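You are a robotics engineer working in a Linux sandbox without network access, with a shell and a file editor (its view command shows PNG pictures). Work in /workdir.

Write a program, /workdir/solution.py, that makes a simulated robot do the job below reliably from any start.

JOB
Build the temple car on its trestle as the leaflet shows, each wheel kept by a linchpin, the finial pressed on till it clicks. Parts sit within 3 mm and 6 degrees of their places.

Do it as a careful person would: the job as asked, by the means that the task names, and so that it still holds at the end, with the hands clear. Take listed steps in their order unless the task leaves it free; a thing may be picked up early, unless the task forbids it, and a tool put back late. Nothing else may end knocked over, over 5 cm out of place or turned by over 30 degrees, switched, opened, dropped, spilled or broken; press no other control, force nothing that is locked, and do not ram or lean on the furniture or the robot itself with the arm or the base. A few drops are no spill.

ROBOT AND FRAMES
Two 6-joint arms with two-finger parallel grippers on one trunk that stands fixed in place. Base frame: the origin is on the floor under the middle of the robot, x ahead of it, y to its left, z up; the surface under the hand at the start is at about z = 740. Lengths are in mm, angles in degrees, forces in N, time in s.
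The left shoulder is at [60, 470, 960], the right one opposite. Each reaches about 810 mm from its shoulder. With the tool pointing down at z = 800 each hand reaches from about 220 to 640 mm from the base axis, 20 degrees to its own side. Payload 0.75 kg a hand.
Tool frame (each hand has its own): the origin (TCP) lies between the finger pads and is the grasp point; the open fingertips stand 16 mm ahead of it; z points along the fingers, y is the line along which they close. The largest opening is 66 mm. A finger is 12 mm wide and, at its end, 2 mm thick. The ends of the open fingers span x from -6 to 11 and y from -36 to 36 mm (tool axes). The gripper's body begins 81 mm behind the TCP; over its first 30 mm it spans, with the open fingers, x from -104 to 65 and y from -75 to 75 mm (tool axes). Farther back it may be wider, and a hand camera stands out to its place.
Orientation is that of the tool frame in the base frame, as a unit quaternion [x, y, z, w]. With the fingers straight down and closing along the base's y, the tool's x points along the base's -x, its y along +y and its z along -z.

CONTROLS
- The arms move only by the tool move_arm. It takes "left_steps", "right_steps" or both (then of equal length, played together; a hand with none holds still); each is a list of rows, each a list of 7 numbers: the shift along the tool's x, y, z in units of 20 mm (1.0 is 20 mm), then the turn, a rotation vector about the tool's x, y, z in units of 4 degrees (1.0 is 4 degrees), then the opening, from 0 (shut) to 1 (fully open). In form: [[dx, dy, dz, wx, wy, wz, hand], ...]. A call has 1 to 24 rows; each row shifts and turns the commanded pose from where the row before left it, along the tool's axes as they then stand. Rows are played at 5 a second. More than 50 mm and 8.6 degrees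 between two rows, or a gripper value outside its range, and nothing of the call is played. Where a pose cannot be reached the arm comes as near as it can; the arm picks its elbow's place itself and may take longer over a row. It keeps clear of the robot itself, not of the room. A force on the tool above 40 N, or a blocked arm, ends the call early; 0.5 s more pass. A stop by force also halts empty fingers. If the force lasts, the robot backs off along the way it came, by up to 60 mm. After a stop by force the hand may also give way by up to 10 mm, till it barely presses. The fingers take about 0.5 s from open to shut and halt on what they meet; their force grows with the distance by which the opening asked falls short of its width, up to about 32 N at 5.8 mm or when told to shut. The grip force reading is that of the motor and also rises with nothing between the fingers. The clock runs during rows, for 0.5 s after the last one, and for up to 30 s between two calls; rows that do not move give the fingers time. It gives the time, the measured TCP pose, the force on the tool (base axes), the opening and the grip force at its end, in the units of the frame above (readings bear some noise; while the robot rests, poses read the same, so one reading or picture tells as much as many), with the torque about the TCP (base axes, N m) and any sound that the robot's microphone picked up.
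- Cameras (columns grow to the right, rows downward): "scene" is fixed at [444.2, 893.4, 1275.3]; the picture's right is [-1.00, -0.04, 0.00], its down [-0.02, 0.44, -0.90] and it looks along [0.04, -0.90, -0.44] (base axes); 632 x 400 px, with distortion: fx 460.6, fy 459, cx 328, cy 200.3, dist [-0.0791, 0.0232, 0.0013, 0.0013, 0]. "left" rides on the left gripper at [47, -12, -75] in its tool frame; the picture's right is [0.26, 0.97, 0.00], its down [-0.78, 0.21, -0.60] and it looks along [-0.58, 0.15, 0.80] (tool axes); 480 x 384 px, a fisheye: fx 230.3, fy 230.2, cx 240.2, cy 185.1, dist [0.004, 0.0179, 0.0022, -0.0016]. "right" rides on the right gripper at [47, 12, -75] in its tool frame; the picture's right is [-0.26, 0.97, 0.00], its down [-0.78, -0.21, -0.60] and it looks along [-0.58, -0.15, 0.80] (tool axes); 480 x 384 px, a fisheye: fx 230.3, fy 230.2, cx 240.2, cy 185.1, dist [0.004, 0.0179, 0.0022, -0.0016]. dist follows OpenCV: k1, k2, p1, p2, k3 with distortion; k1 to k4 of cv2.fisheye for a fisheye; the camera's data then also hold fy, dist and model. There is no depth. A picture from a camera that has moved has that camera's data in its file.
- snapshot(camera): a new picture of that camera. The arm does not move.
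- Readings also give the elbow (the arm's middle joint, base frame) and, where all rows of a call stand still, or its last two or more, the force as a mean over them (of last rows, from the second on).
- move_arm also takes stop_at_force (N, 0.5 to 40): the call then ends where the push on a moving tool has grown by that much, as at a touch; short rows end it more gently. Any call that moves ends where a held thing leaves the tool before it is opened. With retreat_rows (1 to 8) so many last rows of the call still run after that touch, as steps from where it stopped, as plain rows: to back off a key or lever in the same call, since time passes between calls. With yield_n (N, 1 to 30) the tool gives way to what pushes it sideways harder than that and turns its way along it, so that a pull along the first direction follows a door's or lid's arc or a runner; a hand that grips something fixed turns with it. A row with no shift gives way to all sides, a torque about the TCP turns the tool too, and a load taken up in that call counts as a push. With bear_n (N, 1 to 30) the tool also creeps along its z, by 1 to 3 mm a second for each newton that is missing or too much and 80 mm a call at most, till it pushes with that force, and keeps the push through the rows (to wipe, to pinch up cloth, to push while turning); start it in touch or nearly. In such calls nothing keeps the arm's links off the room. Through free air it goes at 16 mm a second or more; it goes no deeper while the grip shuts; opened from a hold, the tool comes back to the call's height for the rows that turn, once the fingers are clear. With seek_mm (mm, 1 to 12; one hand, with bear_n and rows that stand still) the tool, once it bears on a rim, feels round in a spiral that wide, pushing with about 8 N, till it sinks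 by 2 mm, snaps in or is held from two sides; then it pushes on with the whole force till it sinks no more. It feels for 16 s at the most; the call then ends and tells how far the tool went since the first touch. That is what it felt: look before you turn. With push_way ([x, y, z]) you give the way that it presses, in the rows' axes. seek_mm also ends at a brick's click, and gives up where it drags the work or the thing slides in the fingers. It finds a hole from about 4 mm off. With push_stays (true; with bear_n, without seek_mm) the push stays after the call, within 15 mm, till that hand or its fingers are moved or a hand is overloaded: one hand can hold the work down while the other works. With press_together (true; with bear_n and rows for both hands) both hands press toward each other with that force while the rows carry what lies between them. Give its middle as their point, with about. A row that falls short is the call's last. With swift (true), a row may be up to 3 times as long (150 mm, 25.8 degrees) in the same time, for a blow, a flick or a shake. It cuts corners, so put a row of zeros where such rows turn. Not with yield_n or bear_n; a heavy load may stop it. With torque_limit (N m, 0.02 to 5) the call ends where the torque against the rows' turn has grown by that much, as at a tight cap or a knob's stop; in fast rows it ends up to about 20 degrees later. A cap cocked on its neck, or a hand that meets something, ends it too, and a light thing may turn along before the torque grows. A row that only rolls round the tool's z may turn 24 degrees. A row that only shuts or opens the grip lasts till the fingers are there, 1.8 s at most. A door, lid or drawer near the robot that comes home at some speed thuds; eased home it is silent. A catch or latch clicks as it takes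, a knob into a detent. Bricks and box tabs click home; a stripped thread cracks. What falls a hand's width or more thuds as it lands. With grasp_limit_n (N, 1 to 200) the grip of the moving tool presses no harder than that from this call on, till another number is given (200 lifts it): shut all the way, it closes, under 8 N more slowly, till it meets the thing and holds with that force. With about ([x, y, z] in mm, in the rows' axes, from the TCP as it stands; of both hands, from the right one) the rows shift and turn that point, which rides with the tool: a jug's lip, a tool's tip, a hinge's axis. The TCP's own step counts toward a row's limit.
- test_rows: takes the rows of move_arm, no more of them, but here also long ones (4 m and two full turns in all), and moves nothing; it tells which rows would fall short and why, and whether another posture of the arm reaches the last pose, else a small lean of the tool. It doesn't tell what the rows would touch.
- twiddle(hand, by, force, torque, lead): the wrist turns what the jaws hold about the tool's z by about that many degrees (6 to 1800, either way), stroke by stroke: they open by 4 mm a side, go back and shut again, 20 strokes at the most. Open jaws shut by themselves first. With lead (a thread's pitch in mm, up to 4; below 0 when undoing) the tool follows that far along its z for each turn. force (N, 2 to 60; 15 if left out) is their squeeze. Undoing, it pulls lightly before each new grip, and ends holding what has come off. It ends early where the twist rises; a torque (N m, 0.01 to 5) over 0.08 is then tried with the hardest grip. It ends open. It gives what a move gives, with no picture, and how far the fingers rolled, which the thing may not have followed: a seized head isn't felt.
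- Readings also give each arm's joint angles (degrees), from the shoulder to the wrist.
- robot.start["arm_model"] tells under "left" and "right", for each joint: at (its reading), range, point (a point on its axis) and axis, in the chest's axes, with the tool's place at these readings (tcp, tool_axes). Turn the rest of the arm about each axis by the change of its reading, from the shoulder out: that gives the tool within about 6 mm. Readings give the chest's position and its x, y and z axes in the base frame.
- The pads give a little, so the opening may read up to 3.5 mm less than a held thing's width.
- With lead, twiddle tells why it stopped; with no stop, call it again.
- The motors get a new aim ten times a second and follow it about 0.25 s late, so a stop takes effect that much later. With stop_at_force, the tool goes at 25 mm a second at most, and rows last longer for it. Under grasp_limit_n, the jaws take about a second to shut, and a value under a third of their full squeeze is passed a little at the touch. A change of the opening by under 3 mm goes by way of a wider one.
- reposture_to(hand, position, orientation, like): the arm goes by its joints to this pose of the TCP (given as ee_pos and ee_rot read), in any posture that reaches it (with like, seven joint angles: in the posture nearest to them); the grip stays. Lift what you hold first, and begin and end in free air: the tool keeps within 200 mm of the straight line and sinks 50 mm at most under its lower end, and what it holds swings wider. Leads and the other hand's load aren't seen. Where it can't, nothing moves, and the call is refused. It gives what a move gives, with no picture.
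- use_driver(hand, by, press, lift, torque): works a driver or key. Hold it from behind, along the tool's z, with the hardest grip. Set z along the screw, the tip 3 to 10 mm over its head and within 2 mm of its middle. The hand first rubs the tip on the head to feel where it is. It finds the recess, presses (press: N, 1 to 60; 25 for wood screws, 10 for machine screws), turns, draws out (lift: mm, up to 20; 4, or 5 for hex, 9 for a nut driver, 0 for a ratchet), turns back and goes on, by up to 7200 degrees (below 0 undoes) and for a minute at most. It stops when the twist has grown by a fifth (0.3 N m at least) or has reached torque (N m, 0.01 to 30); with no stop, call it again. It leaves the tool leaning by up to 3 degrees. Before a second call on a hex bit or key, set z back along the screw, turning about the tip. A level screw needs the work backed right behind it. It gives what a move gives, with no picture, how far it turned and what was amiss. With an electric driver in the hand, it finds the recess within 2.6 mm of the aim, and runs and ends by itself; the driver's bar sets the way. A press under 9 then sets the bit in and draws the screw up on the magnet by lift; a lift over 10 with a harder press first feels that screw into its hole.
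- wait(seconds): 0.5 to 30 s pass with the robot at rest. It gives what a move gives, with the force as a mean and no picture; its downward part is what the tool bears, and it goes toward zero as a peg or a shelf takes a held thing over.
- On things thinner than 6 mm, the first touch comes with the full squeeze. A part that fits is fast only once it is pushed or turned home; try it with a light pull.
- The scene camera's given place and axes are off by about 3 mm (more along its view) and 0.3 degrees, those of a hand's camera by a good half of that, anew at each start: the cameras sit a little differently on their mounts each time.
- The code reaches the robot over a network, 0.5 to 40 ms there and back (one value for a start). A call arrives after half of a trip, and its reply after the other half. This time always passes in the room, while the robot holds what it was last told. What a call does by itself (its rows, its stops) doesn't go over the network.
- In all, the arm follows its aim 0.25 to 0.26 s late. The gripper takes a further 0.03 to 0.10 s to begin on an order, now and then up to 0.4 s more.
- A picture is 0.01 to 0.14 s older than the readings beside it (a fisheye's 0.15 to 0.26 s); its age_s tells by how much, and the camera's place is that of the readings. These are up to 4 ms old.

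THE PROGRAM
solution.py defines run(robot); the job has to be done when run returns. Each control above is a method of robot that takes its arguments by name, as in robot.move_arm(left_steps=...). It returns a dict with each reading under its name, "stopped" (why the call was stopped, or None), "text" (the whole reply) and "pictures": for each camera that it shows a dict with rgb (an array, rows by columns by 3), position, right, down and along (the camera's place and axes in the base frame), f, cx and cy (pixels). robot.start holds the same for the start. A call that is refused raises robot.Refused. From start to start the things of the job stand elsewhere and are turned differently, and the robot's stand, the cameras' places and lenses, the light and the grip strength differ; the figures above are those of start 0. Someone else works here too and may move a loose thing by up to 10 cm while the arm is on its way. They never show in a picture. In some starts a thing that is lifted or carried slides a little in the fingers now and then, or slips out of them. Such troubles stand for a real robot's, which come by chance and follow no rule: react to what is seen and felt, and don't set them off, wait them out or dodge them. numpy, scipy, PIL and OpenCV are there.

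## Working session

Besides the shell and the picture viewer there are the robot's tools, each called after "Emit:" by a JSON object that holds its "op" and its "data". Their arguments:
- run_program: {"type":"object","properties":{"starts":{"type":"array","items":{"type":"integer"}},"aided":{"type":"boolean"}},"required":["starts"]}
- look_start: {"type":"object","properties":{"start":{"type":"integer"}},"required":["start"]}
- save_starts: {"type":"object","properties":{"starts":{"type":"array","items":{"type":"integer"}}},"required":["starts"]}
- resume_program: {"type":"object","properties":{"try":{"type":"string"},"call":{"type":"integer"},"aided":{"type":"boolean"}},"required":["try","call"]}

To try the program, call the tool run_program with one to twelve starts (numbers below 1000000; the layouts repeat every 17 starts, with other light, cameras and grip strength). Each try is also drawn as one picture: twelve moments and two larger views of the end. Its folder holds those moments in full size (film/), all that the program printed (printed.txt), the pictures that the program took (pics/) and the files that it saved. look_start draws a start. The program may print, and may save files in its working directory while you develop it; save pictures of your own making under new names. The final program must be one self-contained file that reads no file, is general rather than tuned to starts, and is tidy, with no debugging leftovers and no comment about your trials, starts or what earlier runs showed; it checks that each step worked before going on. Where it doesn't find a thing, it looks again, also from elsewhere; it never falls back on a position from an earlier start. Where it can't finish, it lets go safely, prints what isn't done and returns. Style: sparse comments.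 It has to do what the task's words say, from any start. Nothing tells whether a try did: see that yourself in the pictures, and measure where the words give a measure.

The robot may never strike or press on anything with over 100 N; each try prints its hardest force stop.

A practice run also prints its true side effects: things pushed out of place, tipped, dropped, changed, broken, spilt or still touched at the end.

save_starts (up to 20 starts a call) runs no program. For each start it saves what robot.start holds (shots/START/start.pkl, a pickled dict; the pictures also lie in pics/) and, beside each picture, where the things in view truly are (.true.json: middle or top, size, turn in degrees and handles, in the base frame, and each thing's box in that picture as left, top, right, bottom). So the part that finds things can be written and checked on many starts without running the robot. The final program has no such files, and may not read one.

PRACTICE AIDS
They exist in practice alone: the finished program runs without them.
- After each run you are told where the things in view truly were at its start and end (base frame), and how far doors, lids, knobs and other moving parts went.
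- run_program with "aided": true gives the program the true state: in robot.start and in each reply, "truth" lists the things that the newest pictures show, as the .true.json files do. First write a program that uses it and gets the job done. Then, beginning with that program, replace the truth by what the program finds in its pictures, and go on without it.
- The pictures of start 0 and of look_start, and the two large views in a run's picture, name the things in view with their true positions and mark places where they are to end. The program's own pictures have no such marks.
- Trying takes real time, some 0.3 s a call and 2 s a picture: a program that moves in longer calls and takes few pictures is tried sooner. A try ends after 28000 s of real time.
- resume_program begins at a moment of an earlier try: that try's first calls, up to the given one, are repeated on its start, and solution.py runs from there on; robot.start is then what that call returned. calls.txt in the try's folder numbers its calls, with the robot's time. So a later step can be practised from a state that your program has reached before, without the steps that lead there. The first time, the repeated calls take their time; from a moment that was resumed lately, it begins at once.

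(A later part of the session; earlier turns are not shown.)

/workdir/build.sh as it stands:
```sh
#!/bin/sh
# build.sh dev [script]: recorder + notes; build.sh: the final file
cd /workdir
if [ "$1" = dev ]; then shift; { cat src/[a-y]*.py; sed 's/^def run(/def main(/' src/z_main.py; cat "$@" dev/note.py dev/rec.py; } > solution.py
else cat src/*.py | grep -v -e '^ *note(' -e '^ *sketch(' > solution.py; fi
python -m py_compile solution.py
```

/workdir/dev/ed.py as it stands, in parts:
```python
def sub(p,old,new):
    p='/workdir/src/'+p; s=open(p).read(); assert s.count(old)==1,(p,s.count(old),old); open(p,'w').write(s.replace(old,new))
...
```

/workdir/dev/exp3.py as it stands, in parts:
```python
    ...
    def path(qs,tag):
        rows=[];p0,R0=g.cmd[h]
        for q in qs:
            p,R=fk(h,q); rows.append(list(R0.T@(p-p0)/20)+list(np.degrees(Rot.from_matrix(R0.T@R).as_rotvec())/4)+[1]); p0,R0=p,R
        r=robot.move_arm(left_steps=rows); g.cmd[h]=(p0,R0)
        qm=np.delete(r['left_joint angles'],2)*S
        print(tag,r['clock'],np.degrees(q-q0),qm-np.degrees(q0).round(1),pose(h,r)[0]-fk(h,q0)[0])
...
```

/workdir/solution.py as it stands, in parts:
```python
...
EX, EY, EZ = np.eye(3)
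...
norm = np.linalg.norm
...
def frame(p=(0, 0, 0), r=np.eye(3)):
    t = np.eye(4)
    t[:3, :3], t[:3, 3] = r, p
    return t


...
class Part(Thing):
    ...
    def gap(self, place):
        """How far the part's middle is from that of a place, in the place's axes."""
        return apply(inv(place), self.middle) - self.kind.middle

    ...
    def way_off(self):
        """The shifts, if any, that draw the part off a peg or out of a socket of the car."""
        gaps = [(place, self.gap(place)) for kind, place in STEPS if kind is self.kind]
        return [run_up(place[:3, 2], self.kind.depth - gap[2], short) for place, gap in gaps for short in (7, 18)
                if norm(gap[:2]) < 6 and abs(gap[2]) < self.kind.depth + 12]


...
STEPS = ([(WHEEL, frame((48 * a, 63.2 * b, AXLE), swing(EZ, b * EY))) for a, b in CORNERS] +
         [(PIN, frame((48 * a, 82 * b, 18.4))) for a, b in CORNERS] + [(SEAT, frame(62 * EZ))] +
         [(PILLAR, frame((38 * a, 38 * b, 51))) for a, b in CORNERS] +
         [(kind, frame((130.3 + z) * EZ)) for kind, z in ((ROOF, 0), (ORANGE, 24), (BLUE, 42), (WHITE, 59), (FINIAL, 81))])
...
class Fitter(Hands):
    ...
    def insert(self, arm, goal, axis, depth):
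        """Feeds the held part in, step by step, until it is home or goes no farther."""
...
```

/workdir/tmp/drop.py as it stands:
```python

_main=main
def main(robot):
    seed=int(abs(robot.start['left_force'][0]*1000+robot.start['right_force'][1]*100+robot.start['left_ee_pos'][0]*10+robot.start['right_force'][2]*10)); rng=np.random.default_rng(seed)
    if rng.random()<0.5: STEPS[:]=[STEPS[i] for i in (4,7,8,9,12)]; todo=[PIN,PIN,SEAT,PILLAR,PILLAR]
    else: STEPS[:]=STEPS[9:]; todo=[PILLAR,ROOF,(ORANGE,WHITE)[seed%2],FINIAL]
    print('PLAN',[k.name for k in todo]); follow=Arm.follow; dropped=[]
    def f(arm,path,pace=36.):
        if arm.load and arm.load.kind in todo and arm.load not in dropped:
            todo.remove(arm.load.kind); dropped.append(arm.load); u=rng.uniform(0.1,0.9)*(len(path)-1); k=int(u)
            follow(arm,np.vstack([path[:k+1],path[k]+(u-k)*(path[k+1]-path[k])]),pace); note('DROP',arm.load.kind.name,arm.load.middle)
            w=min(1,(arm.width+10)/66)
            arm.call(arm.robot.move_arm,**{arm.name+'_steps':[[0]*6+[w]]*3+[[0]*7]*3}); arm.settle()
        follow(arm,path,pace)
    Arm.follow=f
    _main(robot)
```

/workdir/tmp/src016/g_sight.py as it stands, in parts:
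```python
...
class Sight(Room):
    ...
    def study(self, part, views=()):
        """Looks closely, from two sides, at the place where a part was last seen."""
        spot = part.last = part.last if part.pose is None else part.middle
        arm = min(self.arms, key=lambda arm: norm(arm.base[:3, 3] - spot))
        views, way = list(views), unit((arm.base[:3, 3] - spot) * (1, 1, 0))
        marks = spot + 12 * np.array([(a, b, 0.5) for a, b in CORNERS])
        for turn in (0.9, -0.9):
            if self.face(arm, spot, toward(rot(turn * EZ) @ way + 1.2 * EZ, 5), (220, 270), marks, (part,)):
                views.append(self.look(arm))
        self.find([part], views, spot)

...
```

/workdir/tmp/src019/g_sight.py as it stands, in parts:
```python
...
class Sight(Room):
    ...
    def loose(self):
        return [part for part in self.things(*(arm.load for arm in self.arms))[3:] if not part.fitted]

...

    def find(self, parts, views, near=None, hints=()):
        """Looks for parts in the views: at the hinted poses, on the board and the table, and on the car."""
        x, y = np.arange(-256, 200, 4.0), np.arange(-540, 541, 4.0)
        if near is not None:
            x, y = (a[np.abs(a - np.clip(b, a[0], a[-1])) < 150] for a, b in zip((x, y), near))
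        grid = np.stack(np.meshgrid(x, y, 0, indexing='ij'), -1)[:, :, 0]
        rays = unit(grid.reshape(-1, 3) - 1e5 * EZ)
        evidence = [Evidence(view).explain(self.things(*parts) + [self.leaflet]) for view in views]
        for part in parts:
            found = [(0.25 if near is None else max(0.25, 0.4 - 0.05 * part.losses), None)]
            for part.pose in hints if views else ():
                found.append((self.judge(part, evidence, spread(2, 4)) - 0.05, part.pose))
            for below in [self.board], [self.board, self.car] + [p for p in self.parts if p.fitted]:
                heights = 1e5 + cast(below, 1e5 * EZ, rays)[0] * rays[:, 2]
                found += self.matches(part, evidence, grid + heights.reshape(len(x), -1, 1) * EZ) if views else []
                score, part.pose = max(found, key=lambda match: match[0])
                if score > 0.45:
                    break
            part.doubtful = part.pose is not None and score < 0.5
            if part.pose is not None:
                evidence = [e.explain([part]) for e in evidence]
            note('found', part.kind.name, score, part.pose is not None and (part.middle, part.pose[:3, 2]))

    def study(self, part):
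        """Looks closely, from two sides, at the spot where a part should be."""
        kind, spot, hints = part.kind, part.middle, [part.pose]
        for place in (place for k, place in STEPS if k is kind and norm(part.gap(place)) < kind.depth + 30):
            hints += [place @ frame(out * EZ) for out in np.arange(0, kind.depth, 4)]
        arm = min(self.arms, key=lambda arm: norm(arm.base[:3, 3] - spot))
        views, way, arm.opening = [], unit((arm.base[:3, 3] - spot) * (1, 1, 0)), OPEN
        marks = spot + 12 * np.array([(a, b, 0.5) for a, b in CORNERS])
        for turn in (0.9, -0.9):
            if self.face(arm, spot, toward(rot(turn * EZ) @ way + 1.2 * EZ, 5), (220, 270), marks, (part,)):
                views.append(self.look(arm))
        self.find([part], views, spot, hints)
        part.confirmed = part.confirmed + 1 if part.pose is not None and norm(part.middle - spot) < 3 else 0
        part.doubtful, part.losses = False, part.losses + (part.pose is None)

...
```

```bash
cd /workdir && cat dev/ed.py && cat src/d_vision.py src/dd_find.py
```

```text
def sub(p,old,new):
    p='/workdir/src/'+p; s=open(p).read(); assert s.count(old)==1,(p,s.count(old),old); open(p,'w').write(s.replace(old,new))
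def between(p,a,b,new):
    p='/workdir/src/'+p; s=open(p).read(); i=s.index(a); j=s.index(b,i+1) if b else len(s); open(p,'w').write(s[:i]+new+s[j:])
# ---------------------------------------------------------------- pictures

GRID = 4


def tone(rgb):
    """Log brightness and two colour ratios."""
    rgb = rgb + 0.1
    total = rgb.sum(-1)
    return np.stack([0.3 * np.log(total), 1.2 * (rgb[..., 0] - rgb[..., 1]) / total,
                     1.2 * (rgb[..., 1] - rgb[..., 2]) / total], -1)


def lookup(image, uv):
    flat = np.asarray(uv, np.float32).reshape(-1, 2)
    rows = np.resize(flat, (len(flat) // 1024 + 1, 1024, 2))
    out = cv2.remap(image, rows, None, cv2.INTER_LINEAR, borderMode=cv2.BORDER_REPLICATE)
    return out.reshape((-1,) + image.shape[2:])[:len(flat)].reshape(uv.shape[:-1] + image.shape[2:])


class View:
    """A picture with the pose of its camera."""

    def __init__(self, picture):
        self.raw = np.asarray(picture['rgb'])
        axes = np.c_[picture['right'], picture['down'], picture['along']]
        self.pose = frame(picture['position'], Rotation.from_matrix(axes).as_matrix())
        self.f = np.array([picture['f'], picture.get('fy', picture['f'])])
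        self.centre = np.array([picture['cx'], picture['cy']])
        self.dist = np.r_[picture.get('dist', []), np.zeros(5)][:5]
        self.fisheye = picture.get('model') == 'fisheye'
        self.size = np.array(self.raw.shape[1::-1])
        self.usable = np.zeros(self.raw.shape[:2], np.uint8)
        self.usable[3:-3, 3:-3] = 1
        if self.fisheye:
            rim = cv2.morphologyEx((self.raw.max(2) < 6).astype(np.uint8), cv2.MORPH_OPEN, np.ones((7, 7)))
            v, u = np.indices(rim.shape)
            rim[np.hypot(u - self.centre[0], v - self.centre[1]) < 0.95 * self.f[0]] = 0
            self.usable[cv2.dilate(rim, np.ones((13, 13))) > 0] = 0
        self.lens, self.hands = self.usable, []
        self.balance(PAINTS['mat'])

    def balance(self, mat):
        self.rgb, self.ceiling = (self.raw / np.asarray(mat)).astype(np.float32), 255 / np.asarray(mat)
        self.tone = tone(cv2.GaussianBlur(self.rgb, (0, 0), 0.7))

    def pixels(self, x):
        x = apply(inv(self.pose), x)
        k = self.dist
        if self.fisheye:
            r = np.hypot(x[..., 0], x[..., 1]) + 1e-12
            a = np.minimum(np.arctan2(r, x[..., 2]), 1.6)
            s = a * a
            xy = x[..., :2] * (a * (1 + s * (k[0] + s * (k[1] + s * (k[2] + s * k[3])))) / r)[..., None]
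        else:
            u, v = np.moveaxis(np.clip(x[..., :2] / np.maximum(x[..., 2:], 1e-6), -1.5, 1.5), -1, 0)
            s = u * u + v * v
            g = 1 + s * (k[0] + s * (k[1] + s * k[4]))
            xy = np.stack([u * g + 2 * k[2] * u * v + k[3] * (s + 2 * u * u),
                           v * g + 2 * k[3] * u * v + k[2] * (s + 2 * v * v)], -1)
        return xy * self.f + self.centre

    def rays(self, uv):
        xy = ((np.asarray(uv, float) - self.centre) / self.f).reshape(-1, 1, 2)
        if self.fisheye:
            xy = cv2.fisheye.undistortPoints(xy, np.eye(3), self.dist[:4])
        else:
            xy = cv2.undistortPoints(xy, np.eye(3), self.dist)
        return unit(np.c_[xy[:, 0], np.ones(len(xy))]) @ self.pose[:3, :3].T

    def expect(self, things):
        """The paints that the things would show, on a coarse grid."""
        v, u = np.indices(self.size[::-1] // GRID) * GRID + (GRID - 1) / 2
        return cast(things, self.pose[:3, 3], self.rays(np.dstack([u, v])))[1].reshape(u.shape)

    def hide(self, things):
        hidden = cv2.dilate(np.uint8(self.expect(things) > 0), np.ones((3, 3)))
        self.usable = self.lens * (1 - cv2.resize(hidden, self.size, interpolation=cv2.INTER_NEAREST))

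    def shows(self, uv):
        k = np.clip(np.rint(uv), 0, self.size - 1).astype(int)
        return self.usable[k[..., 1], k[..., 0]] > 0


class Outline:
    """The edges of some things that a view should show, with the colours expected on both sides."""

    def __init__(self, view, things, scene, pitch=3.0):
        self.view = view
        eye, pixel = view.pose[:3, 3], 1 / view.f[0]
        points, tangents, owner = [], [], []
        for thing in things:
            for shape in thing.shapes:
                at = thing.pose @ shape.at
                x, t = shape.edges((eye - at[:3, 3]) @ at[:3, :3], pitch * pixel)
                owner.append(np.full(len(x), len(points)))
                points.append(apply(at, x))
                tangents.append(t @ at[:3, :3].T)
        x, t, owner = np.vstack(points), np.vstack(tangents), np.concatenate(owner)
        keep = view.shows(view.pixels(x))
        x, t, owner = x[keep], t[keep], owner[keep]
        far = norm(x - eye, axis=1)
        ray = (x - eye) / far[:, None]
        side = unit(np.cross(t, ray))
        rays = np.vstack([ray + s * pixel * side for s in (0, -0.8, 0.8, -2.2, 2.2)])
        depth, paint, normal, _ = cast(scene, eye, unit(rays))
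        colour, paint = shaded(paint, normal).reshape(5, -1, 3), paint.reshape(5, -1)
        jump = tone(0.6 * colour[2] + 0.4 * colour[4]) - tone(0.6 * colour[1] + 0.4 * colour[3])
        pale = (np.sort(paint[1:3], 0).T == (PAINT['mat'], PAINT['white'])).all(1)
        unknown = (paint[1:3] == PAINT['none']).any(0) & (paint[1] != paint[2])
        jump[pale], jump[unknown] = (0.06, 0, 0), (0.14, 0, 0)
        keep = (depth[:len(x)] > far - 0.7) & (norm(jump, axis=1) > 0.05) & (np.abs((t * ray).sum(1)) < 0.97)
        keep &= (paint[1:3] == paint[3:]).any(0)
        normal = normal.reshape(5, -1, 3)
        facing = -(normal[1:3] * ray).sum(2).min(0)
        bold = np.minimum(norm(jump, axis=1) / 0.25, 1) * (0.4 + 0.6 * (paint[1:3] == paint[3:]).all(0))
        bold *= np.where((normal[1] * normal[2]).sum(1) > 0.95, np.clip(3 * facing - 0.8, 0.1, 1), 1)
        self.x, self.side, self.jump = x[keep], (side * far[:, None] * pixel)[keep], jump[keep]
        self.paint, self.owner, self.vague, self.bold = paint[1:3, keep], owner[keep], (pale | unknown)[keep], bold[keep]

    def project(self, x, move=np.eye(4)):
        uv = self.view.pixels(x)
        return uv, unit(self.view.pixels(x + self.side @ move[:3, :3].T) - uv)

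    def slopes(self, x, pivot):
        """How each point's pixel moves with a nudge about the pivot."""
        uv = self.view.pixels(x)
        j = np.stack([(self.view.pixels(x + 0.01 * e) - uv) / 0.01 for e in np.eye(3)], -1)
        return np.concatenate([j, np.cross((x - pivot)[:, None], j)], -1)

    def search(self, uv, normal, reach):
        """How far off, along its normal, the picture shows each edge, and how clearly."""
        s = np.arange(-np.ceil(reach) - 1.5, np.ceil(reach) + 1.6, 0.5)
        along = normal[:, ::-1] * (1, -1)
        at = uv[:, None, None] + normal[:, None, None] * s[:, None, None] + along[:, None, None] * [[-0.8], [0.8]]
        line = lookup(self.view.rgb, at).mean(2)
        shade = tone(line)
        jump, s = shade[:, 4:] - shade[:, :-4], s[2:-2]
        want = norm(self.jump, axis=1)[:, None]
        match = (jump * (self.jump / want)[:, None]).sum(2)
        match[self.vague] = norm(jump[self.vague], axis=2)
        match *= np.clip(match / (norm(jump, axis=2) + 1e-6), 0, 1) ** 2
        quality = np.clip(match / (0.45 * want + 0.02), 0, 1.5)
        slope = norm(line[:, 3:-1] - line[:, 1:-3] + 0.5 * (line[:, 4:] - line[:, :-4]), axis=2)
        peak = (slope[:, 1:-1] >= slope[:, :-2]) & (slope[:, 1:-1] > slope[:, 2:])
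        k = 1 + (peak * quality[:, 1:-1] * np.exp(-0.5 * (s[1:-1] / reach) ** 2)).argmax(1)
        i = np.arange(len(uv))
        a, b, c = slope[i, k - 1], slope[i, k], slope[i, k + 1]
        miss = s[k] + 0.25 * np.clip((c - a) / np.maximum(2 * b - a - c, 1e-6), -1, 1)
        good = peak[i, k - 1] & self.view.shows(uv + normal * miss[:, None])
        return miss, good * np.clip((quality[i, k] - 0.2) / 0.5, 0, 1)


class Fit:
    """Moves outlines, as one rigid body, onto the edges in their pictures."""

    def __init__(self, outlines, pivot, cov, start=np.zeros(6)):
        self.outlines = [o for o in outlines if len(o.x)]
        self.pivot, self.prior, self.cov = np.array(pivot, float), cov, cov
        self.nudge, self.info = np.array(start), np.zeros((6, 6))
        self.share, self.count, self.total = 0.0, 0.0, sum(o.bold.sum() for o in outlines)

    @property
    def move(self):
        return nudged(frame(self.pivot), self.nudge) @ frame(-self.pivot)

    def rough(self, draws=1500):
        """Random search within the prior, on pictures that are blurred less and less."""
        if not self.outlines:
            return self
        rng = np.random.default_rng(0)
        sets = []
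        for o in self.outlines:
            k = np.argsort(rng.random(len(o.x)) + o.vague)[:400 // len(self.outlines)]
            uv, normal = o.project(o.x)
            want = norm(o.jump[k], axis=1)[:, None]
            sets.append((o.view, uv[k], normal[k], o.slopes(o.x[k], self.pivot), o.jump[k] / want / (want + 0.1)))
        mean, cov, stiff = self.nudge, self.prior, np.linalg.inv(self.prior)
        for _ in range(5):
            tries = np.vstack([mean, rng.multivariate_normal(mean, cov, draws, method='eigh')])
            score = -0.004 * np.einsum('ni,ij,nj->n', tries, stiff, tries)
            for view, uv, normal, slopes, jump in sets:
                at = uv + (tries @ slopes.reshape(-1, 6).T).reshape(len(tries), -1, 2)
                blur = float(np.clip(0.2 * np.median(at.std(0)), 1, 4))
                image = cv2.GaussianBlur(view.tone, (0, 0), 0.7 * blur)
                seen = lookup(image, at + normal * blur) - lookup(image, at - normal * blur)
                match = np.einsum('nki,ki->nk', seen, jump.astype(np.float32))
                match *= np.abs(match) / (norm(seen, axis=2) * norm(jump, axis=1) + 1e-6)
                score += (np.clip(match, -0.2, 0.6) * view.shows(at)).mean(1) / len(sets)
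            best = tries[np.argsort(-score)[:25]]
            mean, cov = best[0], 0.7 * (best - best[0]).T @ (best - best[0]) / len(best) + 0.02 * cov
            draws = 500
        self.nudge = mean
        return self

    def fine(self, reaches=(4, 2.5, 1.5)):
        stiff = np.linalg.inv(self.prior)
        for reach in reaches if self.outlines else ():
            rows, move = [], self.move
            for o in self.outlines:
                x = apply(move, o.x)
                o.uv, o.normal = o.project(x, move)
                o.miss, o.clear = o.search(o.uv, o.normal, reach)
                j = np.einsum('ni,nij->nj', o.normal, o.slopes(x, self.pivot + self.nudge[:3]))
                rows.append(np.c_[j, o.miss, o.clear, o.bold])
            rows = np.vstack(rows)
            j, (miss, clear, bold) = rows[:, :6], rows[:, 6:].T
            step = np.zeros(6)
            for scale in np.geomspace(reach / 2, max(reach / 5, 0.5), 5):
                w = clear * bold / (1 + ((miss - j @ step) / scale) ** 2) ** 1.5
                self.info = (j.T * w) @ j
                self.cov = np.linalg.inv(self.info + stiff)
                step = self.cov @ ((j.T * w) @ miss - stiff @ self.nudge)
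            self.nudge = self.nudge + step
            self.count = float((bold * clear * (np.abs(miss - j @ step) < 1)).sum())
            self.share = self.count / self.total
        return self


class Evidence:
    """How much better each paint explains the pixels of a view than what is known to be there."""

    def __init__(self, view):
        self.view = view
        seen = tone(cv2.resize(view.rgb, view.size // 2, interpolation=cv2.INTER_AREA)) / 0.035
        light, glare = np.mgrid[0.35:1.2:9j, 0:0.72:7j].reshape(2, -1, 1)
        looks = tone(np.minimum(np.hypot(PALETTE[:, None] * light, glare * (1, 1.05, 1.2)), view.ceiling)) / 0.035
        odd = (4 * (light - 0.85) ** 2 + 3 * glare ** 2).ravel()
        cost = np.array([(cdist(seen.reshape(-1, 3), look, 'sqeuclidean') / 2 + odd).min(1) for look in looks])
        ring = np.uint8(np.rint(np.hypot(*np.mgrid[-4:5, -4:5])) == 4)
        pit = np.clip(1.5 * (cv2.erode(seen[..., 0], ring) - seen[..., 0] - 1), 0, 4).ravel()
        pale, dark = [PAINT['mat'], PAINT['white']], PALETTE.max(1) < 0.3
        cost[pale], cost[dark] = np.maximum(cost[pale].min(0), pit), np.minimum(cost[dark].min(0), 5 - 1.2 * pit)
        cost[PAINT['none']] = cost[[PAINT[name] for name in ('white', 'black', 'table')]].min(0, initial=1.5)
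        self.cost = np.minimum(cost, 5).astype(np.float32).reshape((-1,) + seen.shape[:2])
        v, u = np.indices(seen.shape[:2]) * 2 + 0.5
        self.rays = view.rays(np.dstack([u, v]))
        self.known, self.depth = np.full(u.shape, 4, np.float32), np.full(u.shape, 1e4, np.float32)

    def explain(self, things):
        far, paint = (a.reshape(self.depth.shape) for a in cast(things, self.view.pose[:3, 3], self.rays)[:2])
        paint[far > np.where(self.depth < 1e4, self.depth, np.inf)] = -1
        self.depth = np.minimum(self.depth, far).astype(np.float32)
        for p in np.unique(paint[paint >= 0]):
            near = cv2.dilate(np.uint8(paint == p), None) > 0
            self.known[near] = np.minimum(self.known[near], self.cost[p][near])
        return self

    def odds(self, x, paints):
        """The odds for the paints at the points x, and whether the view shows these points."""
        uv = self.view.pixels(x)
        half = (uv - 0.5) / 2
        shown = self.view.shows(uv) & (lookup(self.depth, half) > norm(x - self.view.pose[:3, 3], axis=-1) - 6)
        odds = np.zeros(shown.shape)
        for p in np.unique(paints):
            odds[..., paints == p] = lookup(np.clip(self.known - self.cost[p], -2, 2) / 2, half[..., paints == p, :])
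        return odds * shown, shown

    def rate(self, kind, poses, count=None):
        """Summed odds and visible area of a part in each of the poses."""
        turn = poses[:, :3, :3].swapaxes(1, 2)
        x = kind.skin[:count] @ turn + poses[:, None, :3, 3]
        to = self.view.pose[:3, 3] - x
        area = np.maximum((kind.normals[:count] @ turn * to).sum(2), 0) * 250 / np.maximum((to * to).sum(2), 150 ** 2)
        odds, shown = self.odds(x, kind.paints[:count])
        area *= kind.weights[:count]
        return 4 * np.array([(area * odds).mean(1), (area * shown).mean(1)])


def resting(kind, spots, turn):
    """Poses with these turns in which a part lies on the spots."""
    poses = turn.copy()
    poses[:, :3, 3] = spots - turn[:, :3, :3] @ kind.middle * (1, 1, 0)
    poses[:, 2, 3] -= (turn[:, 2, :3] @ kind.skin.T).min(1)
    return poses


def likely_spots(kind, evidence, ground):
    """Spots on a grid of the ground over which the views show the paints of a part, the best first."""
    top = resting(kind, np.zeros(3), turns(EY, [kind.rests[0] * DEG]))[0]
    up, score = (kind.normals @ top[2, :3] > 0.3) & (kind.weights > 0.5), 0
    for p in np.unique(kind.paints[up]):
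        patch = apply(top, kind.skin[up & (kind.paints == p)])
        x, votes, seen = ground + np.median(patch[:, 2]) * EZ, 0, 0.6
        for e in evidence:
            odds, shown = e.odds(x[:, :, None], np.array([p]))
            weight = (300 / norm(x - e.view.pose[:3, 3], axis=2)) ** 2
            votes, seen = votes + weight * odds[..., 0].clip(-0.5), seen + weight * shown[..., 0]
        score += len(patch) ** 0.25 * cv2.GaussianBlur(votes / seen, (0, 0), 0.15 * patch[:, :2].std() + 0.3)
    peaks = (score == cv2.dilate(score, np.ones((9, 9)))) & (seen > 1)
    return ground[peaks][np.argsort(-score[peaks])]


def likely_pose(kind, evidence, spot, tilt, slope, leaning):
    """Searches the poses near a spot and a resting tilt on a slope for the one that the colours favour."""
    rng, count = np.random.default_rng(0), 500
    free = np.array([1, 1, 0, 0, 0, not slope.any()]).clip(leaning)
    spin = rng.uniform(0, 2 * np.pi, (2, count))
    turn = frame(r=rot(slope)) @ turns(EZ, spin[0]) @ turns(EY, tilt * DEG + leaning * rng.normal(0, 30 * DEG, count))
    spots = spot + rng.normal(size=(count, 3)) * (4 + 0.15 * kind.size) * free[:3]
    poses, centre = resting(kind, spots, turn @ turns(EZ, spin[1] if kind is ROOF else -spin[0])), frame(kind.middle)
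    for scale in (4, 3, 2, 1.4, 1, 0):
        score = sum(e.rate(kind, poses, 100 if scale > 2 else None)[0] for e in evidence)
        best = poses[np.argsort(-score)[:8]]
        poses, noise = np.repeat(best @ centre, 15, 0), rng.normal(0, scale, (120, 6)) * free
        poses[:, :3, 3] += 0.6 * noise[:, :3]
        poses[:, :3, :3] = Rotation.from_rotvec(noise[:, 3:] * 1.2 / kind.size).as_matrix() @ poses[:, :3, :3]
        poses = np.concatenate([best, poses @ inv(centre)])
    return best[0]
```

```bash
cd /workdir && cat src/b_shapes.py; cat dev/sum.sh dev/log.sh; cat dev/rec.py | head -80
```

```text
# ---------------------------------------------------------------- shapes

PAINTS = {
    'none': (110, 100, 80), 'mat': (172, 157, 117), 'table': (112, 72, 43), 'teak': (120, 80, 48),
    'beech': (190, 146, 82), 'red': (182, 52, 38), 'yellow': (186, 136, 28), 'green': (52, 88, 42),
    'pink': (190, 88, 105), 'white': (208, 198, 162), 'orange': (200, 88, 28), 'blue': (48, 68, 124),
    'gold': (170, 120, 28), 'black': (42, 35, 25), 'hole': (35, 20, 8), 'socket': (50, 30, 20), 'hand': (35, 32, 28)}
PAINT = {name: i for i, name in enumerate(PAINTS)}
PALETTE = np.array(list(PAINTS.values()), float) / PAINTS['mat']


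class Lathe:
    """A turned shape: (radius, height, paint from here on), running upward on the outside."""

    def __init__(self, profile, at=np.eye(4)):
        self.at = at
        self.r, self.z = np.array([p[:2] for p in profile], float).T
        names = itertools.accumulate((p[2:] for p in profile[:-1]), lambda a, b: b or a)
        self.paint = np.array([PAINT[n[0]] for n in names])
        self.dr, self.dz = np.diff(self.r), np.diff(self.z)
        self.length = np.hypot(self.dr, self.dz)
        self.nr, self.nz = self.dz / self.length, -self.dr / self.length
        self.middle = EZ * (self.z.min() + self.z.max()) / 2
        self.radius = np.hypot(self.r, self.z - self.middle[2]).max()
        self.corners = np.array([(a * self.r.max(), b * self.r.max(), z)
                                 for a, b in CORNERS for z in (self.z.min(), self.z.max())])

    def cast(self, o, d):
        nr, nz = self.nr, self.nz
        c0 = nr * self.r[:-1] + nz * (self.z[:-1] - o[2])
        c1 = -nz * d[:, 2:]
        dd, od, oo = (d[:, :2] ** 2).sum(1)[:, None], (d[:, :2] @ o[:2])[:, None], o[:2] @ o[:2]
        a, b, c = nr ** 2 * dd - c1 ** 2, nr ** 2 * od - c0 * c1, nr ** 2 * oo - c0 ** 2
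        with np.errstate(all='ignore'):
            root = np.where(np.abs(nr) < 1e-6, 0, np.sqrt(b * b - a * c))
            t = (-b - np.sign(nr) * root) / a
            r = np.sqrt(dd * t * t + 2 * od * t + oo) - self.r[:-1]
            z = o[2] + t * d[:, 2:] - self.z[:-1]
            s = (r * self.dr + z * self.dz) / self.length ** 2
            t = np.where((t > 0) & (s >= 0) & (s <= 1) & (np.abs(r * nr + z * nz) < 1e-3), t, np.inf)
        k, t = t.argmin(1), t.min(1)
        out = unit(o[:2] + np.minimum(t, 1e5)[:, None] * d[:, :2])
        return t, self.paint[k], np.c_[out * nr[k, None], nz[k]]

    def edges(self, o, pitch):
        step = pitch * norm(o - self.middle)
        far, way = np.hypot(*o[:2]) + 1e-9, np.arctan2(o[1], o[0])
        lean = self.nz * (o[2] - self.z[:-1]) - self.nr * self.r[:-1]
        points, tangents = [np.zeros((0, 3))], [np.zeros((0, 3))]
        for k in np.flatnonzero(self.r > 0.3):
            i, j = max(k - 1, 0), min(k, len(lean) - 1)
            count = max(8, int(2 * np.pi * self.r[k] / step))
            a = (np.arange(count) + 0.37 * k) * 2 * np.pi / count
            seen = self.nr[[i, j], None] * far * np.cos(a) + lean[[i, j], None] > 0
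            marked = i == j or self.paint[i] != self.paint[j] or \
                self.nr[i] * self.nr[j] + self.nz[i] * self.nz[j] < 0.3
            a = a[seen.any(0) if marked else seen[0] != seen[1]] + way
            points.append(np.c_[self.r[k] * np.cos(a), self.r[k] * np.sin(a), 0 * a + self.z[k]])
            tangents.append(np.c_[-np.sin(a), np.cos(a), 0 * a])
        for k in np.flatnonzero(np.abs(lean) < np.abs(self.nr) * far):
            count = int(self.length[k] / step + 0.7)
            for sign in (1, -1):
                a = way + sign * np.arccos(-lean[k] / (self.nr[k] * far))
                out = np.array([np.cos(a), np.sin(a), 0])
                along = out * self.dr[k] + EZ * self.dz[k]
                s = (np.arange(count) + 0.5)[:, None] / max(count, 1)
                points.append(out * self.r[k] + EZ * self.z[k] + s * along)
                tangents.append(0 * s + along / self.length[k])
        return np.vstack(points), np.vstack(tangents)

    def distance(self, x):
        r = np.hypot(x[:, 0], x[:, 1])[:, None] - np.maximum(self.r[:-1], self.r[1:])
        z = np.abs(x[:, 2:] - self.z[:-1] - self.dz / 2) - np.abs(self.dz) / 2
        return (np.hypot(np.maximum(r, 0), np.maximum(z, 0)) + np.minimum(np.maximum(r, z), 0)).min(1)


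class Box:
    """A box by its spans; with taper, the x and y spans at its upper end differ."""

    def __init__(self, x, y, z, paint, top=None, taper=None):
        ends = (x, y), taper or (x, y)
        grid = np.array([[[(a, b, c) for a in sorted(xs)] for b in sorted(ys)] for (xs, ys), c in zip(ends, z)], float)
        self.at, self.corners = np.eye(4), grid.reshape(8, 3)
        self.middle = self.corners.mean(0)
        self.radius = norm(self.corners - self.middle, axis=1).max()
        faces = np.array([grid.take(i, k).reshape(4, 3) for k in range(3) for i in (0, 1)])
        normal = unit(np.cross(faces[:, 3] - faces[:, 0], faces[:, 2] - faces[:, 1]))
        self.normal = normal * np.sign((normal * (faces[:, 0] - self.middle)).sum(1))[:, None]
        self.level = (self.normal * faces[:, 0]).sum(1)
        self.paint = np.array([PAINT[name] for name in [paint, top or paint] + 4 * [paint]])
        self.lines = [(grid.take(j, m).take(i, k), 2 * k + i, 2 * m + j)
                      for k, m in ((0, 1), (0, 2), (1, 2)) for i in (0, 1) for j in (0, 1)]

    def cast(self, o, d):
        slope = d @ self.normal.T
        with np.errstate(all='ignore'):
            t = (self.level - self.normal @ o) / slope
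        enter, leave = np.where(slope < 0, t, -np.inf), np.where(slope >= 0, t, np.inf).min(1)
        k, t = enter.argmax(1), enter.max(1)
        return np.where((t > 0) & (t < leave), t, np.inf), self.paint[k], self.normal[k]

    def edges(self, o, pitch):
        step = 1.5 * pitch * max(norm(o - self.middle), self.radius)
        seen = self.normal @ o > self.level
        points, tangents = [np.zeros((0, 3))], [np.zeros((0, 3))]
        for (a, b), i, j in self.lines:
            count = int(norm(b - a) / step + 0.5)
            if count and (seen[i] or seen[j]):
                points.append(a + (np.arange(count)[:, None] + 0.5) / count * (b - a))
                tangents.append(np.tile(unit(b - a), (count, 1)))
        return np.vstack(points), np.vstack(tangents)

    def distance(self, x):
        q = self.normal @ x.T - self.level[:, None]
        return norm(np.maximum(q, 0), axis=0) + np.minimum(q.max(0), 0)


class CrossHole(Lathe):
    """The mouth of an upright hole in a round bar that runs along y."""

    def __init__(self, bore, bar, at):
        super().__init__([(bore, bar + 0.02, 'hole'), (0, bar + 0.02)], at)
        self.bar = bar

    def edges(self, o, pitch):
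        points, tangents = super().edges(o, pitch / 2)
        points[:, 2] = np.sqrt(self.bar ** 2 - points[:, 0] ** 2) + 0.02
        return points, tangents


class Thing:
    """Shapes with exact edges, and bulk that only hides things or stands in the way."""

    def __init__(self, shapes, bulk=(), pose=np.eye(4)):
        self.shapes, self.solids, self.pose = shapes, list(shapes) + list(bulk), pose


def cast(things, eye, rays):
    """Distance, paint, surface normal and index of the first thing on each ray."""
    far, paint = np.full(len(rays), np.inf), np.zeros(len(rays), int)
    normal, which = np.tile(EZ, (len(rays), 1)), np.full(len(rays), -1)
    for n, thing in enumerate(things):
        for shape in thing.solids:
            at = thing.pose @ shape.at
            to = apply(at, shape.middle) - eye
            gap = to @ to - shape.radius ** 2
            k = np.flatnonzero(rays @ to > np.sqrt(gap)) if gap > 0 else np.arange(len(rays))
            if len(k):
                t, p, m = shape.cast((eye - at[:3, 3]) @ at[:3, :3], rays[k] @ at[:3, :3])
                hit = t < far[k]
                k = k[hit]
                far[k], paint[k], normal[k], which[k] = t[hit], p[hit], m[hit] @ at[:3, :3].T, n
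    return far, paint, normal, which


def clearance(balls, things, most=30.0):
    """The least gap between each set of balls (x, y, z, radius) and the things."""
    flat = balls.reshape(-1, 4)
    centres, reach = np.ascontiguousarray(flat[:, :3].T, np.float32), np.float32(flat[:, 3] + most)
    bounds, gap = np.vstack([centres - reach, -centres - reach]), np.full(len(flat), most)
    extent = bounds.min(1, initial=np.inf)
    for thing in things:
        for shape in thing.solids:
            at = thing.pose @ shape.at
            box = np.float32(apply(at, shape.corners))
            box = np.concatenate([box.max(0), -box.min(0)])
            if (extent < box).all():
                k = np.flatnonzero((bounds < box[:, None]).all(0))
                gap[k] = np.minimum(gap[k], shape.distance(apply(inv(at), flat[k, :3])) - flat[k, 3])
    return gap.reshape(balls.shape[:-1]).min(-1)


def shaded(paint, normal):
    return PALETTE[paint] * (0.68 + 0.32 * normal[:, 2:])


#!/bin/sh
# sum.sh run [starts]: only the unusual lines
r=$1; shift; [ $# = 0 ] && set -- $(ls -d /workdir/runs/${r}_start* | sed 's/.*start//')
for s in "$@"; do echo "--- $s"; sed 's/ *$//; s/-0\.0/0.0/g' /workdir/runs/${r}_start$s/printed.txt | grep -v -E '^[0-9]+ +(in|press|close up|found|hold|gripped|before grasp|placed|==|errors|leaflet) ' | grep -v '^$' | awk '/TROUBLE/{n=$1; next} {k=$0; gsub(/[-0-9. ]+/,"",k); if(++c[k]<=3) print n,$0; n=""}' | cut -c1-140 | head -${N:-14}; done
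#!/bin/sh
# log.sh run start [from] [to] [all]
sed 's/ *$//; s/-0\.0/0.0/g' /workdir/runs/$1_start$2/printed.txt | awk -v a=${3:-0} -v b=${4:-99999} '($1+0>=a && $1+0<=b) || $1+0==0' | if [ -n "$5" ]; then cat; else grep -v -e '   in ' -e '   press ' -e 'close up' -e ' found '; fi | cut -c1-170
import pickle,time,traceback,zlib
np.set_printoptions(suppress=True,precision=1,linewidth=200)
T0=time.time()
class Recorder:
    """logs every call and reply so that a try can be replayed offline"""
    def __init__(s,robot):
        s.robot,s.start,s.Refused=robot,robot.start,robot.Refused; s.f=open('calls.pkl','wb'); s.n=0; s.put(('start',{},dict(robot.start)))
    def put(s,x): pickle.dump(x,s.f); s.f.flush()
    def __getattr__(s,name):
        def call(**k):
            assert time.time()-T0<80*60 and s.n<1900,'dev limit'
            r=getattr(s.robot,name)(**k); s.n+=1; COUNT[0]=s.n; s.last=r; s.put((name,k,dict(r))); return r
        return call
def run(robot):
    try: main(Recorder(robot))
    except Exception: print(traceback.format_exc())
    import resource; print('calls',COUNT[0],'min',round((time.time()-T0)/60),'cpu',round(time.process_time()),'MB',resource.getrusage(0).ru_maxrss//1024); print(' '*3000)
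```

```bash
cd /workdir && python - <<'E'
import sys; sys.path.insert(0,'dev')
from ed import *
sub('g_sight.py','''    def find(self, parts, views, near=None, hints=()):
        """Looks for parts in the views: at the hinted poses, on the board and the table, and on the car."""
''','''    def haunts(self, part):
        """Where a part is believed to be, and where it may have stayed behind on the car."""
        kind, place = STEPS[sum(p.fitted for p in self.parts)]
        poses = [] if part.pose is None else [part.pose]
        if part.kind is kind and part.tried and not any(p.way_off() for p in self.loose() if p is not part):
            poses += [place @ frame(out * EZ) for out in np.arange(0, kind.depth, 4)]
        return poses

    def find(self, parts, views, near=None):
        """Looks for parts in the views: at their haunts, on the board and the table, and on the car."""
''')
sub('g_sight.py',"for part.pose in hints if views else ():","for part.pose in self.haunts(part) if views else ():")
sub('g_sight.py','''        kind, spot, hints = part.kind, part.middle, [part.pose]
        for place in (place for k, place in STEPS if k is kind and norm(part.gap(place)) < kind.depth + 30):
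            hints += [place @ frame(out * EZ) for out in np.arange(0, kind.depth, 4)]
''','''        spot = part.middle
''')
sub('g_sight.py',"self.find([part], views, spot, hints)","self.find([part], views, spot)")
E
./build.sh; awk 'length>120{print FILENAME": "FNR": "length}' solution.py; python -m pyflakes solution.py 2>&1 | head; for w in which owner '\.paint' 'top=' KINDS fisheye '\.info' 'o\.uv' '\.clear' '\.total'; do echo "$w: $(grep -c -e "$w" solution.py) / dev $(cat dev/*.py | grep -c -e "$w")"; done; cat dev/note.py; cat dev/fake.py | head -120
```

```text
solution.py: 415: 123
solution.py: 536: 121
solution.py: 1368: 123
solution.py: 1730: 127
python3.13: No module named pyflakes
which: 15 / dev 0
owner: 5 / dev 2
\.paint: 13 / dev 0
top=: 1 / dev 0
KINDS: 1 / dev 2
fisheye: 5 / dev 3
\.info: 3 / dev 0
o\.uv: 2 / dev 0
\.clear: 2 / dev 0
\.total: 3 / dev 0
def _fmt(x):
    if isinstance(x,(float,np.floating)): return f'{x:.2f}'
    if isinstance(x,np.ndarray) and x.ndim==1: return '['+' '.join(f'{v:.1f}' for v in x)+']'
    if isinstance(x,(list,tuple)): return '('+' '.join(map(_fmt,x))+')'
    return str(x)
COUNT=[0]; SK=[]
def note(*a): print(COUNT[0],*map(_fmt,a))
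def sketch(w,views,part,n=200):
    row=[]
    for v in (list(views)*2)[:2]:
        im=cv2.resize(v.raw,None,fx=3,fy=3,interpolation=cv2.INTER_CUBIC)
        for th,cols in(([part],((0,255,255),(255,0,255))),([w.car]+[p for p in w.parts if p.fitted and p.kind in(ROOF,PILLAR) and p is not part],((0,255,0),(0,0,255)))):
            o=Outline(v,th,w.things()+v.hands+[w.leaflet],2.5)
            if not len(o.x): continue
            uv,nm=o.project(o.x); miss,cl=o.search(uv,nm,1.5)
            for a,m,c in zip(uv,miss,cl): cv2.circle(im,tuple((((a+.5)*3-.5)*8).astype(int).tolist()),4,cols[not(c>.3 and abs(m)<1)],-1,cv2.LINE_AA,3)
        X=part.middle-part.pose[:3,2]*7; z=X-v.pose[:3,3]; x=unit(np.cross(z,EZ)); y=unit(np.cross(z,x)); g=np.linspace(-1,1,n)*(0.85*part.kind.size+18)
        t=lookup(im,(v.pixels(X+g[None,:,None]*x+g[:,None,None]*y)+.5)*3-.5).copy(); cv2.putText(t,str(COUNT[0]),(2,12),0,.45,(255,255,255)); row.append(t)
    SK.append(np.hstack(row)); k=(len(SK)-1)//24; T=SK[24*k:]; T=T+[0*T[0]]*(-len(T)%4)
    cv2.imwrite(SKPATH+f'sketch{k}.png',np.vstack([np.hstack(T[i:i+4]) for i in range(0,len(T),4)])[...,::-1])
SKPATH=''
exec(open('/workdir/dev/env.py').read())
OFF={2:(0,100),4:(50,0),5:(0,-100),6:(0,-100),9:(0,-100),7:(0,50),16:(0,50),8:(50,-50)}
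class Fake:
    """kinematic stand-in with ray-cast pictures, for catching logic errors"""
    class Refused(Exception): pass
    def __init__(s,n):
        s.start=pickle.load(open(f'/workdir/shots/{n%17}/start.pkl','rb')); s.r=dict(s.start,stopped=None,text=''); s.last=s.r
        s.w=Room(s); s.B=frame(-np.r_[np.array((514,48))+OFF.get(n%17,0),758]); s.w.anchor(s.B,s.w.arms); s.w.fences=[]
        s.w.parts=[Part([K for K in KINDS if K.name==k][0],p) for k,p in pickle.load(open(f'/workdir/tmp/parts{n}.pkl','rb')) if p is not None]
        s.arms={a.name:a for a in s.w.arms}; s.hook=None; s.worst={}
    def done(s,text=''):
        for h,a in s.arms.items():
            T=a.shoulder@links(a.q)[-1]; s.r[h+'_ee_pos']=T[:3,3]; s.r[h+'_ee_rot']=Rotation.from_matrix(T[:3,:3]).as_quat(); s.r[h+'_width']=a.width
        COUNT[0]+=1; s.r['text']=text; s.r['heard']='snap' if text else None; s.r['clock']+=.5; s.last=dict(s.r)
        if s.hook: s.hook(s)
        assert COUNT[0]<2200
        return s.last
    def go(s,a,q):
        a.aim=q; a.way=np.ones(6); lo=q-a.lead(q); a.way=-a.way; a.q=np.clip(a.q,lo,q-a.lead(q))
        if a.load: a.load.pose=a.tool()@a.hold
    def reposture_to(s,hand,position,orientation,like):
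        a=s.arms[hand]; s.go(a,joints(inv(a.shoulder)@frame(position,Rotation.from_quat(orientation).as_matrix()))); return s.done()
    def wait(s,seconds): return s.done()
    def move_arm(s,**k):
        text=''
        for h,a in s.arms.items():
            for r in np.array(k.get(h+'_steps',[])):
                assert norm(r[:3])<2.5 and norm(r[3:6])<2.15 and 0<=r[6]<=1,r
                s.go(a,joints(links(a.aim)[-1]@frame(r[:3]*20,rot(r[3:6]*4*DEG)))); s.r['clock']+=.2; w=r[6]*66
                if a.load and w>a.width+1:
                    p,a.load=a.load,None
                    if a.other.load is not p:
                        for K,g in STEPS:
                            if K is p.kind and norm(apply(g,K.middle)-p.middle)<3: p.pose=shifted(p.pose,apply(g,K.middle)-p.middle); break
                        else: g=clearance(carried(p.pose[None],p.kind.balls),s.w.things(p))[0]; print('   FAKE: released',p.kind.name,p.middle,'gap',round(g,1)); p.pose=shifted(p.pose,-g*EZ)
                if not a.load:
                    for p in s.w.parts:
                        x=apply(inv(a.tool())@p.pose,p.kind.skin); x=x[(abs(x[:,0]-3.4)<6+.3*(16.8-x[:,2]))&(x[:,2]<16.8)&(x[:,2]>-10)&(abs(x[:,1])<a.width/2+2)]
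                        if len(x) and w<np.ptp(x[:,1])-1.5 and w<a.width:
                            a.load=p; a.hold=shifted(inv(a.tool())@p.pose,-EY*(x[:,1].max()+x[:,1].min())/2); w=np.ptp(x[:,1])-.5; break
                    a.width=w
                elif a.load.kind is FINIAL and norm(a.load.pose[:3,3]-STEPS[-1][1][:3,3])<2: text='click'
                g=s.w.room(a,a.q[None],a.width,but=(a.load,))[0]
                if g<s.worst.get(COUNT[0]//20,0.5)-1.5: print('   FAKE: touch',h,COUNT[0],round(g,1)); s.worst[COUNT[0]//20]=g
        return s.done(text)
    def snapshot(s,camera):
        pic=dict(s.start['pictures'][camera]); v=View(pic); a=s.arms[camera]; v.pose=a.tool()@a.mount
        vv,u=np.indices(v.raw.shape[:2]); far,paint,normal,_=cast(s.w.things()+a.things()+a.other.things(),v.pose[:3,3],v.rays(np.dstack([u,vv])))
        pic['rgb']=cv2.GaussianBlur((shaded(paint,normal)*PAINTS['mat']).reshape(v.raw.shape),(0,0),.7).clip(7,255).astype(np.uint8)
        return dict(s.done(),pictures={camera:pic})
```

```bash
cd /workdir && cp -r src tmp/src_pre_tidy && grep -n "cast(" dev/*.py | cut -c1-150 | head -20; grep -n "owner\|fisheye" dev/*.py | cut -c1-120 | head; head -20 dev/env.py | cut -c1-200; grep -n "cast(" src/*.py | cut -c1-170; cat dev/reg.sh; cat tmp/c1.py tmp/c3.py
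```

```text
dev/bundle.py:44:    far,paint,nrm,_=cast(scene,v.pose[:3,3],v.rays(g)); c=v.raw[g[:,1],g[:,0]]
dev/fake.py:48:        vv,u=np.indices(v.raw.shape[:2]); far,paint,normal,_=cast(s.w.things()+a.things()+a.other.things(),v.pose[:3,3],v.rays(np.dstac
dev/bundle.py:16:            sg=[np.r_[sig(s),t.pose.ravel()] for t,s in base]; own=set(o.owner)
dev/bundle.py:22:                    idx=np.flatnonzero(o.owner==m); X=ed(t,s)
dev/bundle.py:25:            rows.append((i,S,Jp,miss,cl*np.minimum(norm(o.jump,axis=1)/.2,1)*(1 if v.fisheye else .1)))
dev/env.py:21:    return np.ascontiguousarray(im[::-1,::-1]) if flip and view.fisheye else im
dev/geo.py:55:    return np.ascontiguousarray(im[::-1,::-1]) if flip and view.fisheye else im
import sys,pickle,time,glob
sys.path.insert(0,'/workdir')
from tools import mont,zoom
for f in sorted(glob.glob('/workdir/src/*.py')): exec(compile(open(f).read(),f,'exec'))
np.set_printoptions(suppress=True,linewidth=200,precision=2)
def plot(series,w=600,h=170,title='',lim=None):
    im=np.full((h,w,3),255,np.uint8); lo=min(np.nanmin(s) for s in series); hi=max(np.nanmax(s) for s in series)+1e-9
    if lim: lo,hi=lim
    y0=int(h-5-(0-lo)/(hi-lo)*(h-20)); cv2.line(im,(0,y0),(w,y0),(190,190,190))
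    for s,c in zip(series,[(255,0,0),(0,150,0),(0,0,255),(0,0,0),(200,0,200)]):
        p=np.c_[np.linspace(5,w-5,len(s)),h-5-(np.array(s)-lo)/(hi-lo)*(h-20)].astype(np.int32); cv2.polylines(im,[p],False,c,1)
        for a in p: cv2.circle(im,tuple(map(int,a)),1,c)
    cv2.putText(im,f'{title} {lo:.2f}..{hi:.2f}',(5,12),0,.45,(0,0,0)); im[-1]=0; im[:,-1]=0; return im
def draw(view,outs,scale=2,flip=True):
    im=cv2.resize(view.raw,None,fx=scale,fy=scale,interpolation=cv2.INTER_CUBIC)
    for o in outs:
        uv,n=o.project(o.x); miss,cl=o.search(uv,n,1.5) if len(uv) else ([],[])
        for a,m,c in zip(uv,miss,cl):
            q=(a+.5)*scale-.5
            cv2.circle(im,(int(q[0]*8),int(q[1]*8)),6,(0,255,255) if c>0.3 and abs(m)<1 else (255,0,255),-1,cv2.LINE_AA,3)
src/b_shapes.py:28:    def cast(self, o, d):
src/b_shapes.py:94:    def cast(self, o, d):
src/b_shapes.py:138:def cast(things, eye, rays):
src/b_shapes.py:149:                t, p, m = shape.cast((eye - at[:3, 3]) @ at[:3, :3], rays[k] @ at[:3, :3])
src/c_models.py:61:            far, paint, normal, _ = cast([Thing(shapes)], eye, rays)
src/d_vision.py:74:        return cast(things, self.pose[:3, 3], self.rays(np.dstack([u, v])))[1].reshape(u.shape)
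src/d_vision.py:106:        depth, paint, normal, _ = cast(scene, eye, unit(rays))
src/dd_find.py:22:        far, paint = (a.reshape(self.depth.shape) for a in cast(things, self.view.pose[:3, 3], self.rays)[:2])
src/f_motion.py:102:                    far = cast(self.things(*but) + hands, eyes[k], unit(marks - eyes[k]))[0]
src/g_sight.py:190:                heights = 1e5 + cast(below, 1e5 * EZ, rays)[0] * rays[:, 2]
src/i_fit.py:39:                    ground = cast(self.things(arm.load) + [self.leaflet], mouth + up * axis, -ways)[1]
src/j_main.py:148:                    part.pose = shifted(part.pose, (20 - cast(self.things(part), part.middle, -EZ[None])[0].clip(0, 300)) * EZ)
#!/bin/sh
cd /workdir; export OMP_NUM_THREADS=1 OPENBLAS_NUM_THREADS=1; (python dev/regress.py 0 > tmp/r0.txt 2>&1 &  python dev/regress.py 1 > tmp/r1.txt 2>&1; wait); sort -k2,2V tmp/r0.txt tmp/r1.txt | tee tmp/reg_$1.txt | grep -v 's $'
exec(open('/workdir/dev/fake.py').read())
sketch=lambda *a:None
_n=note
def note(*a):
    if not str(a[0]).startswith(('   ','  close','found')): _n(*a)
t=time.time(); run(Fake(int(sys.argv[1]))); print('cpu',time.time()-t)
exec(open('/workdir/dev/fake.py').read())
sketch=lambda *a:None
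_n=note
def note(*a):
    if not str(a[0]).startswith(('   ','  close','errors')): _n(*a)
main=run; exec(open('/workdir/tmp/drop.py').read())
t=time.time(); main(Fake(int(sys.argv[1]))); print('cpu',time.time()-t)
```

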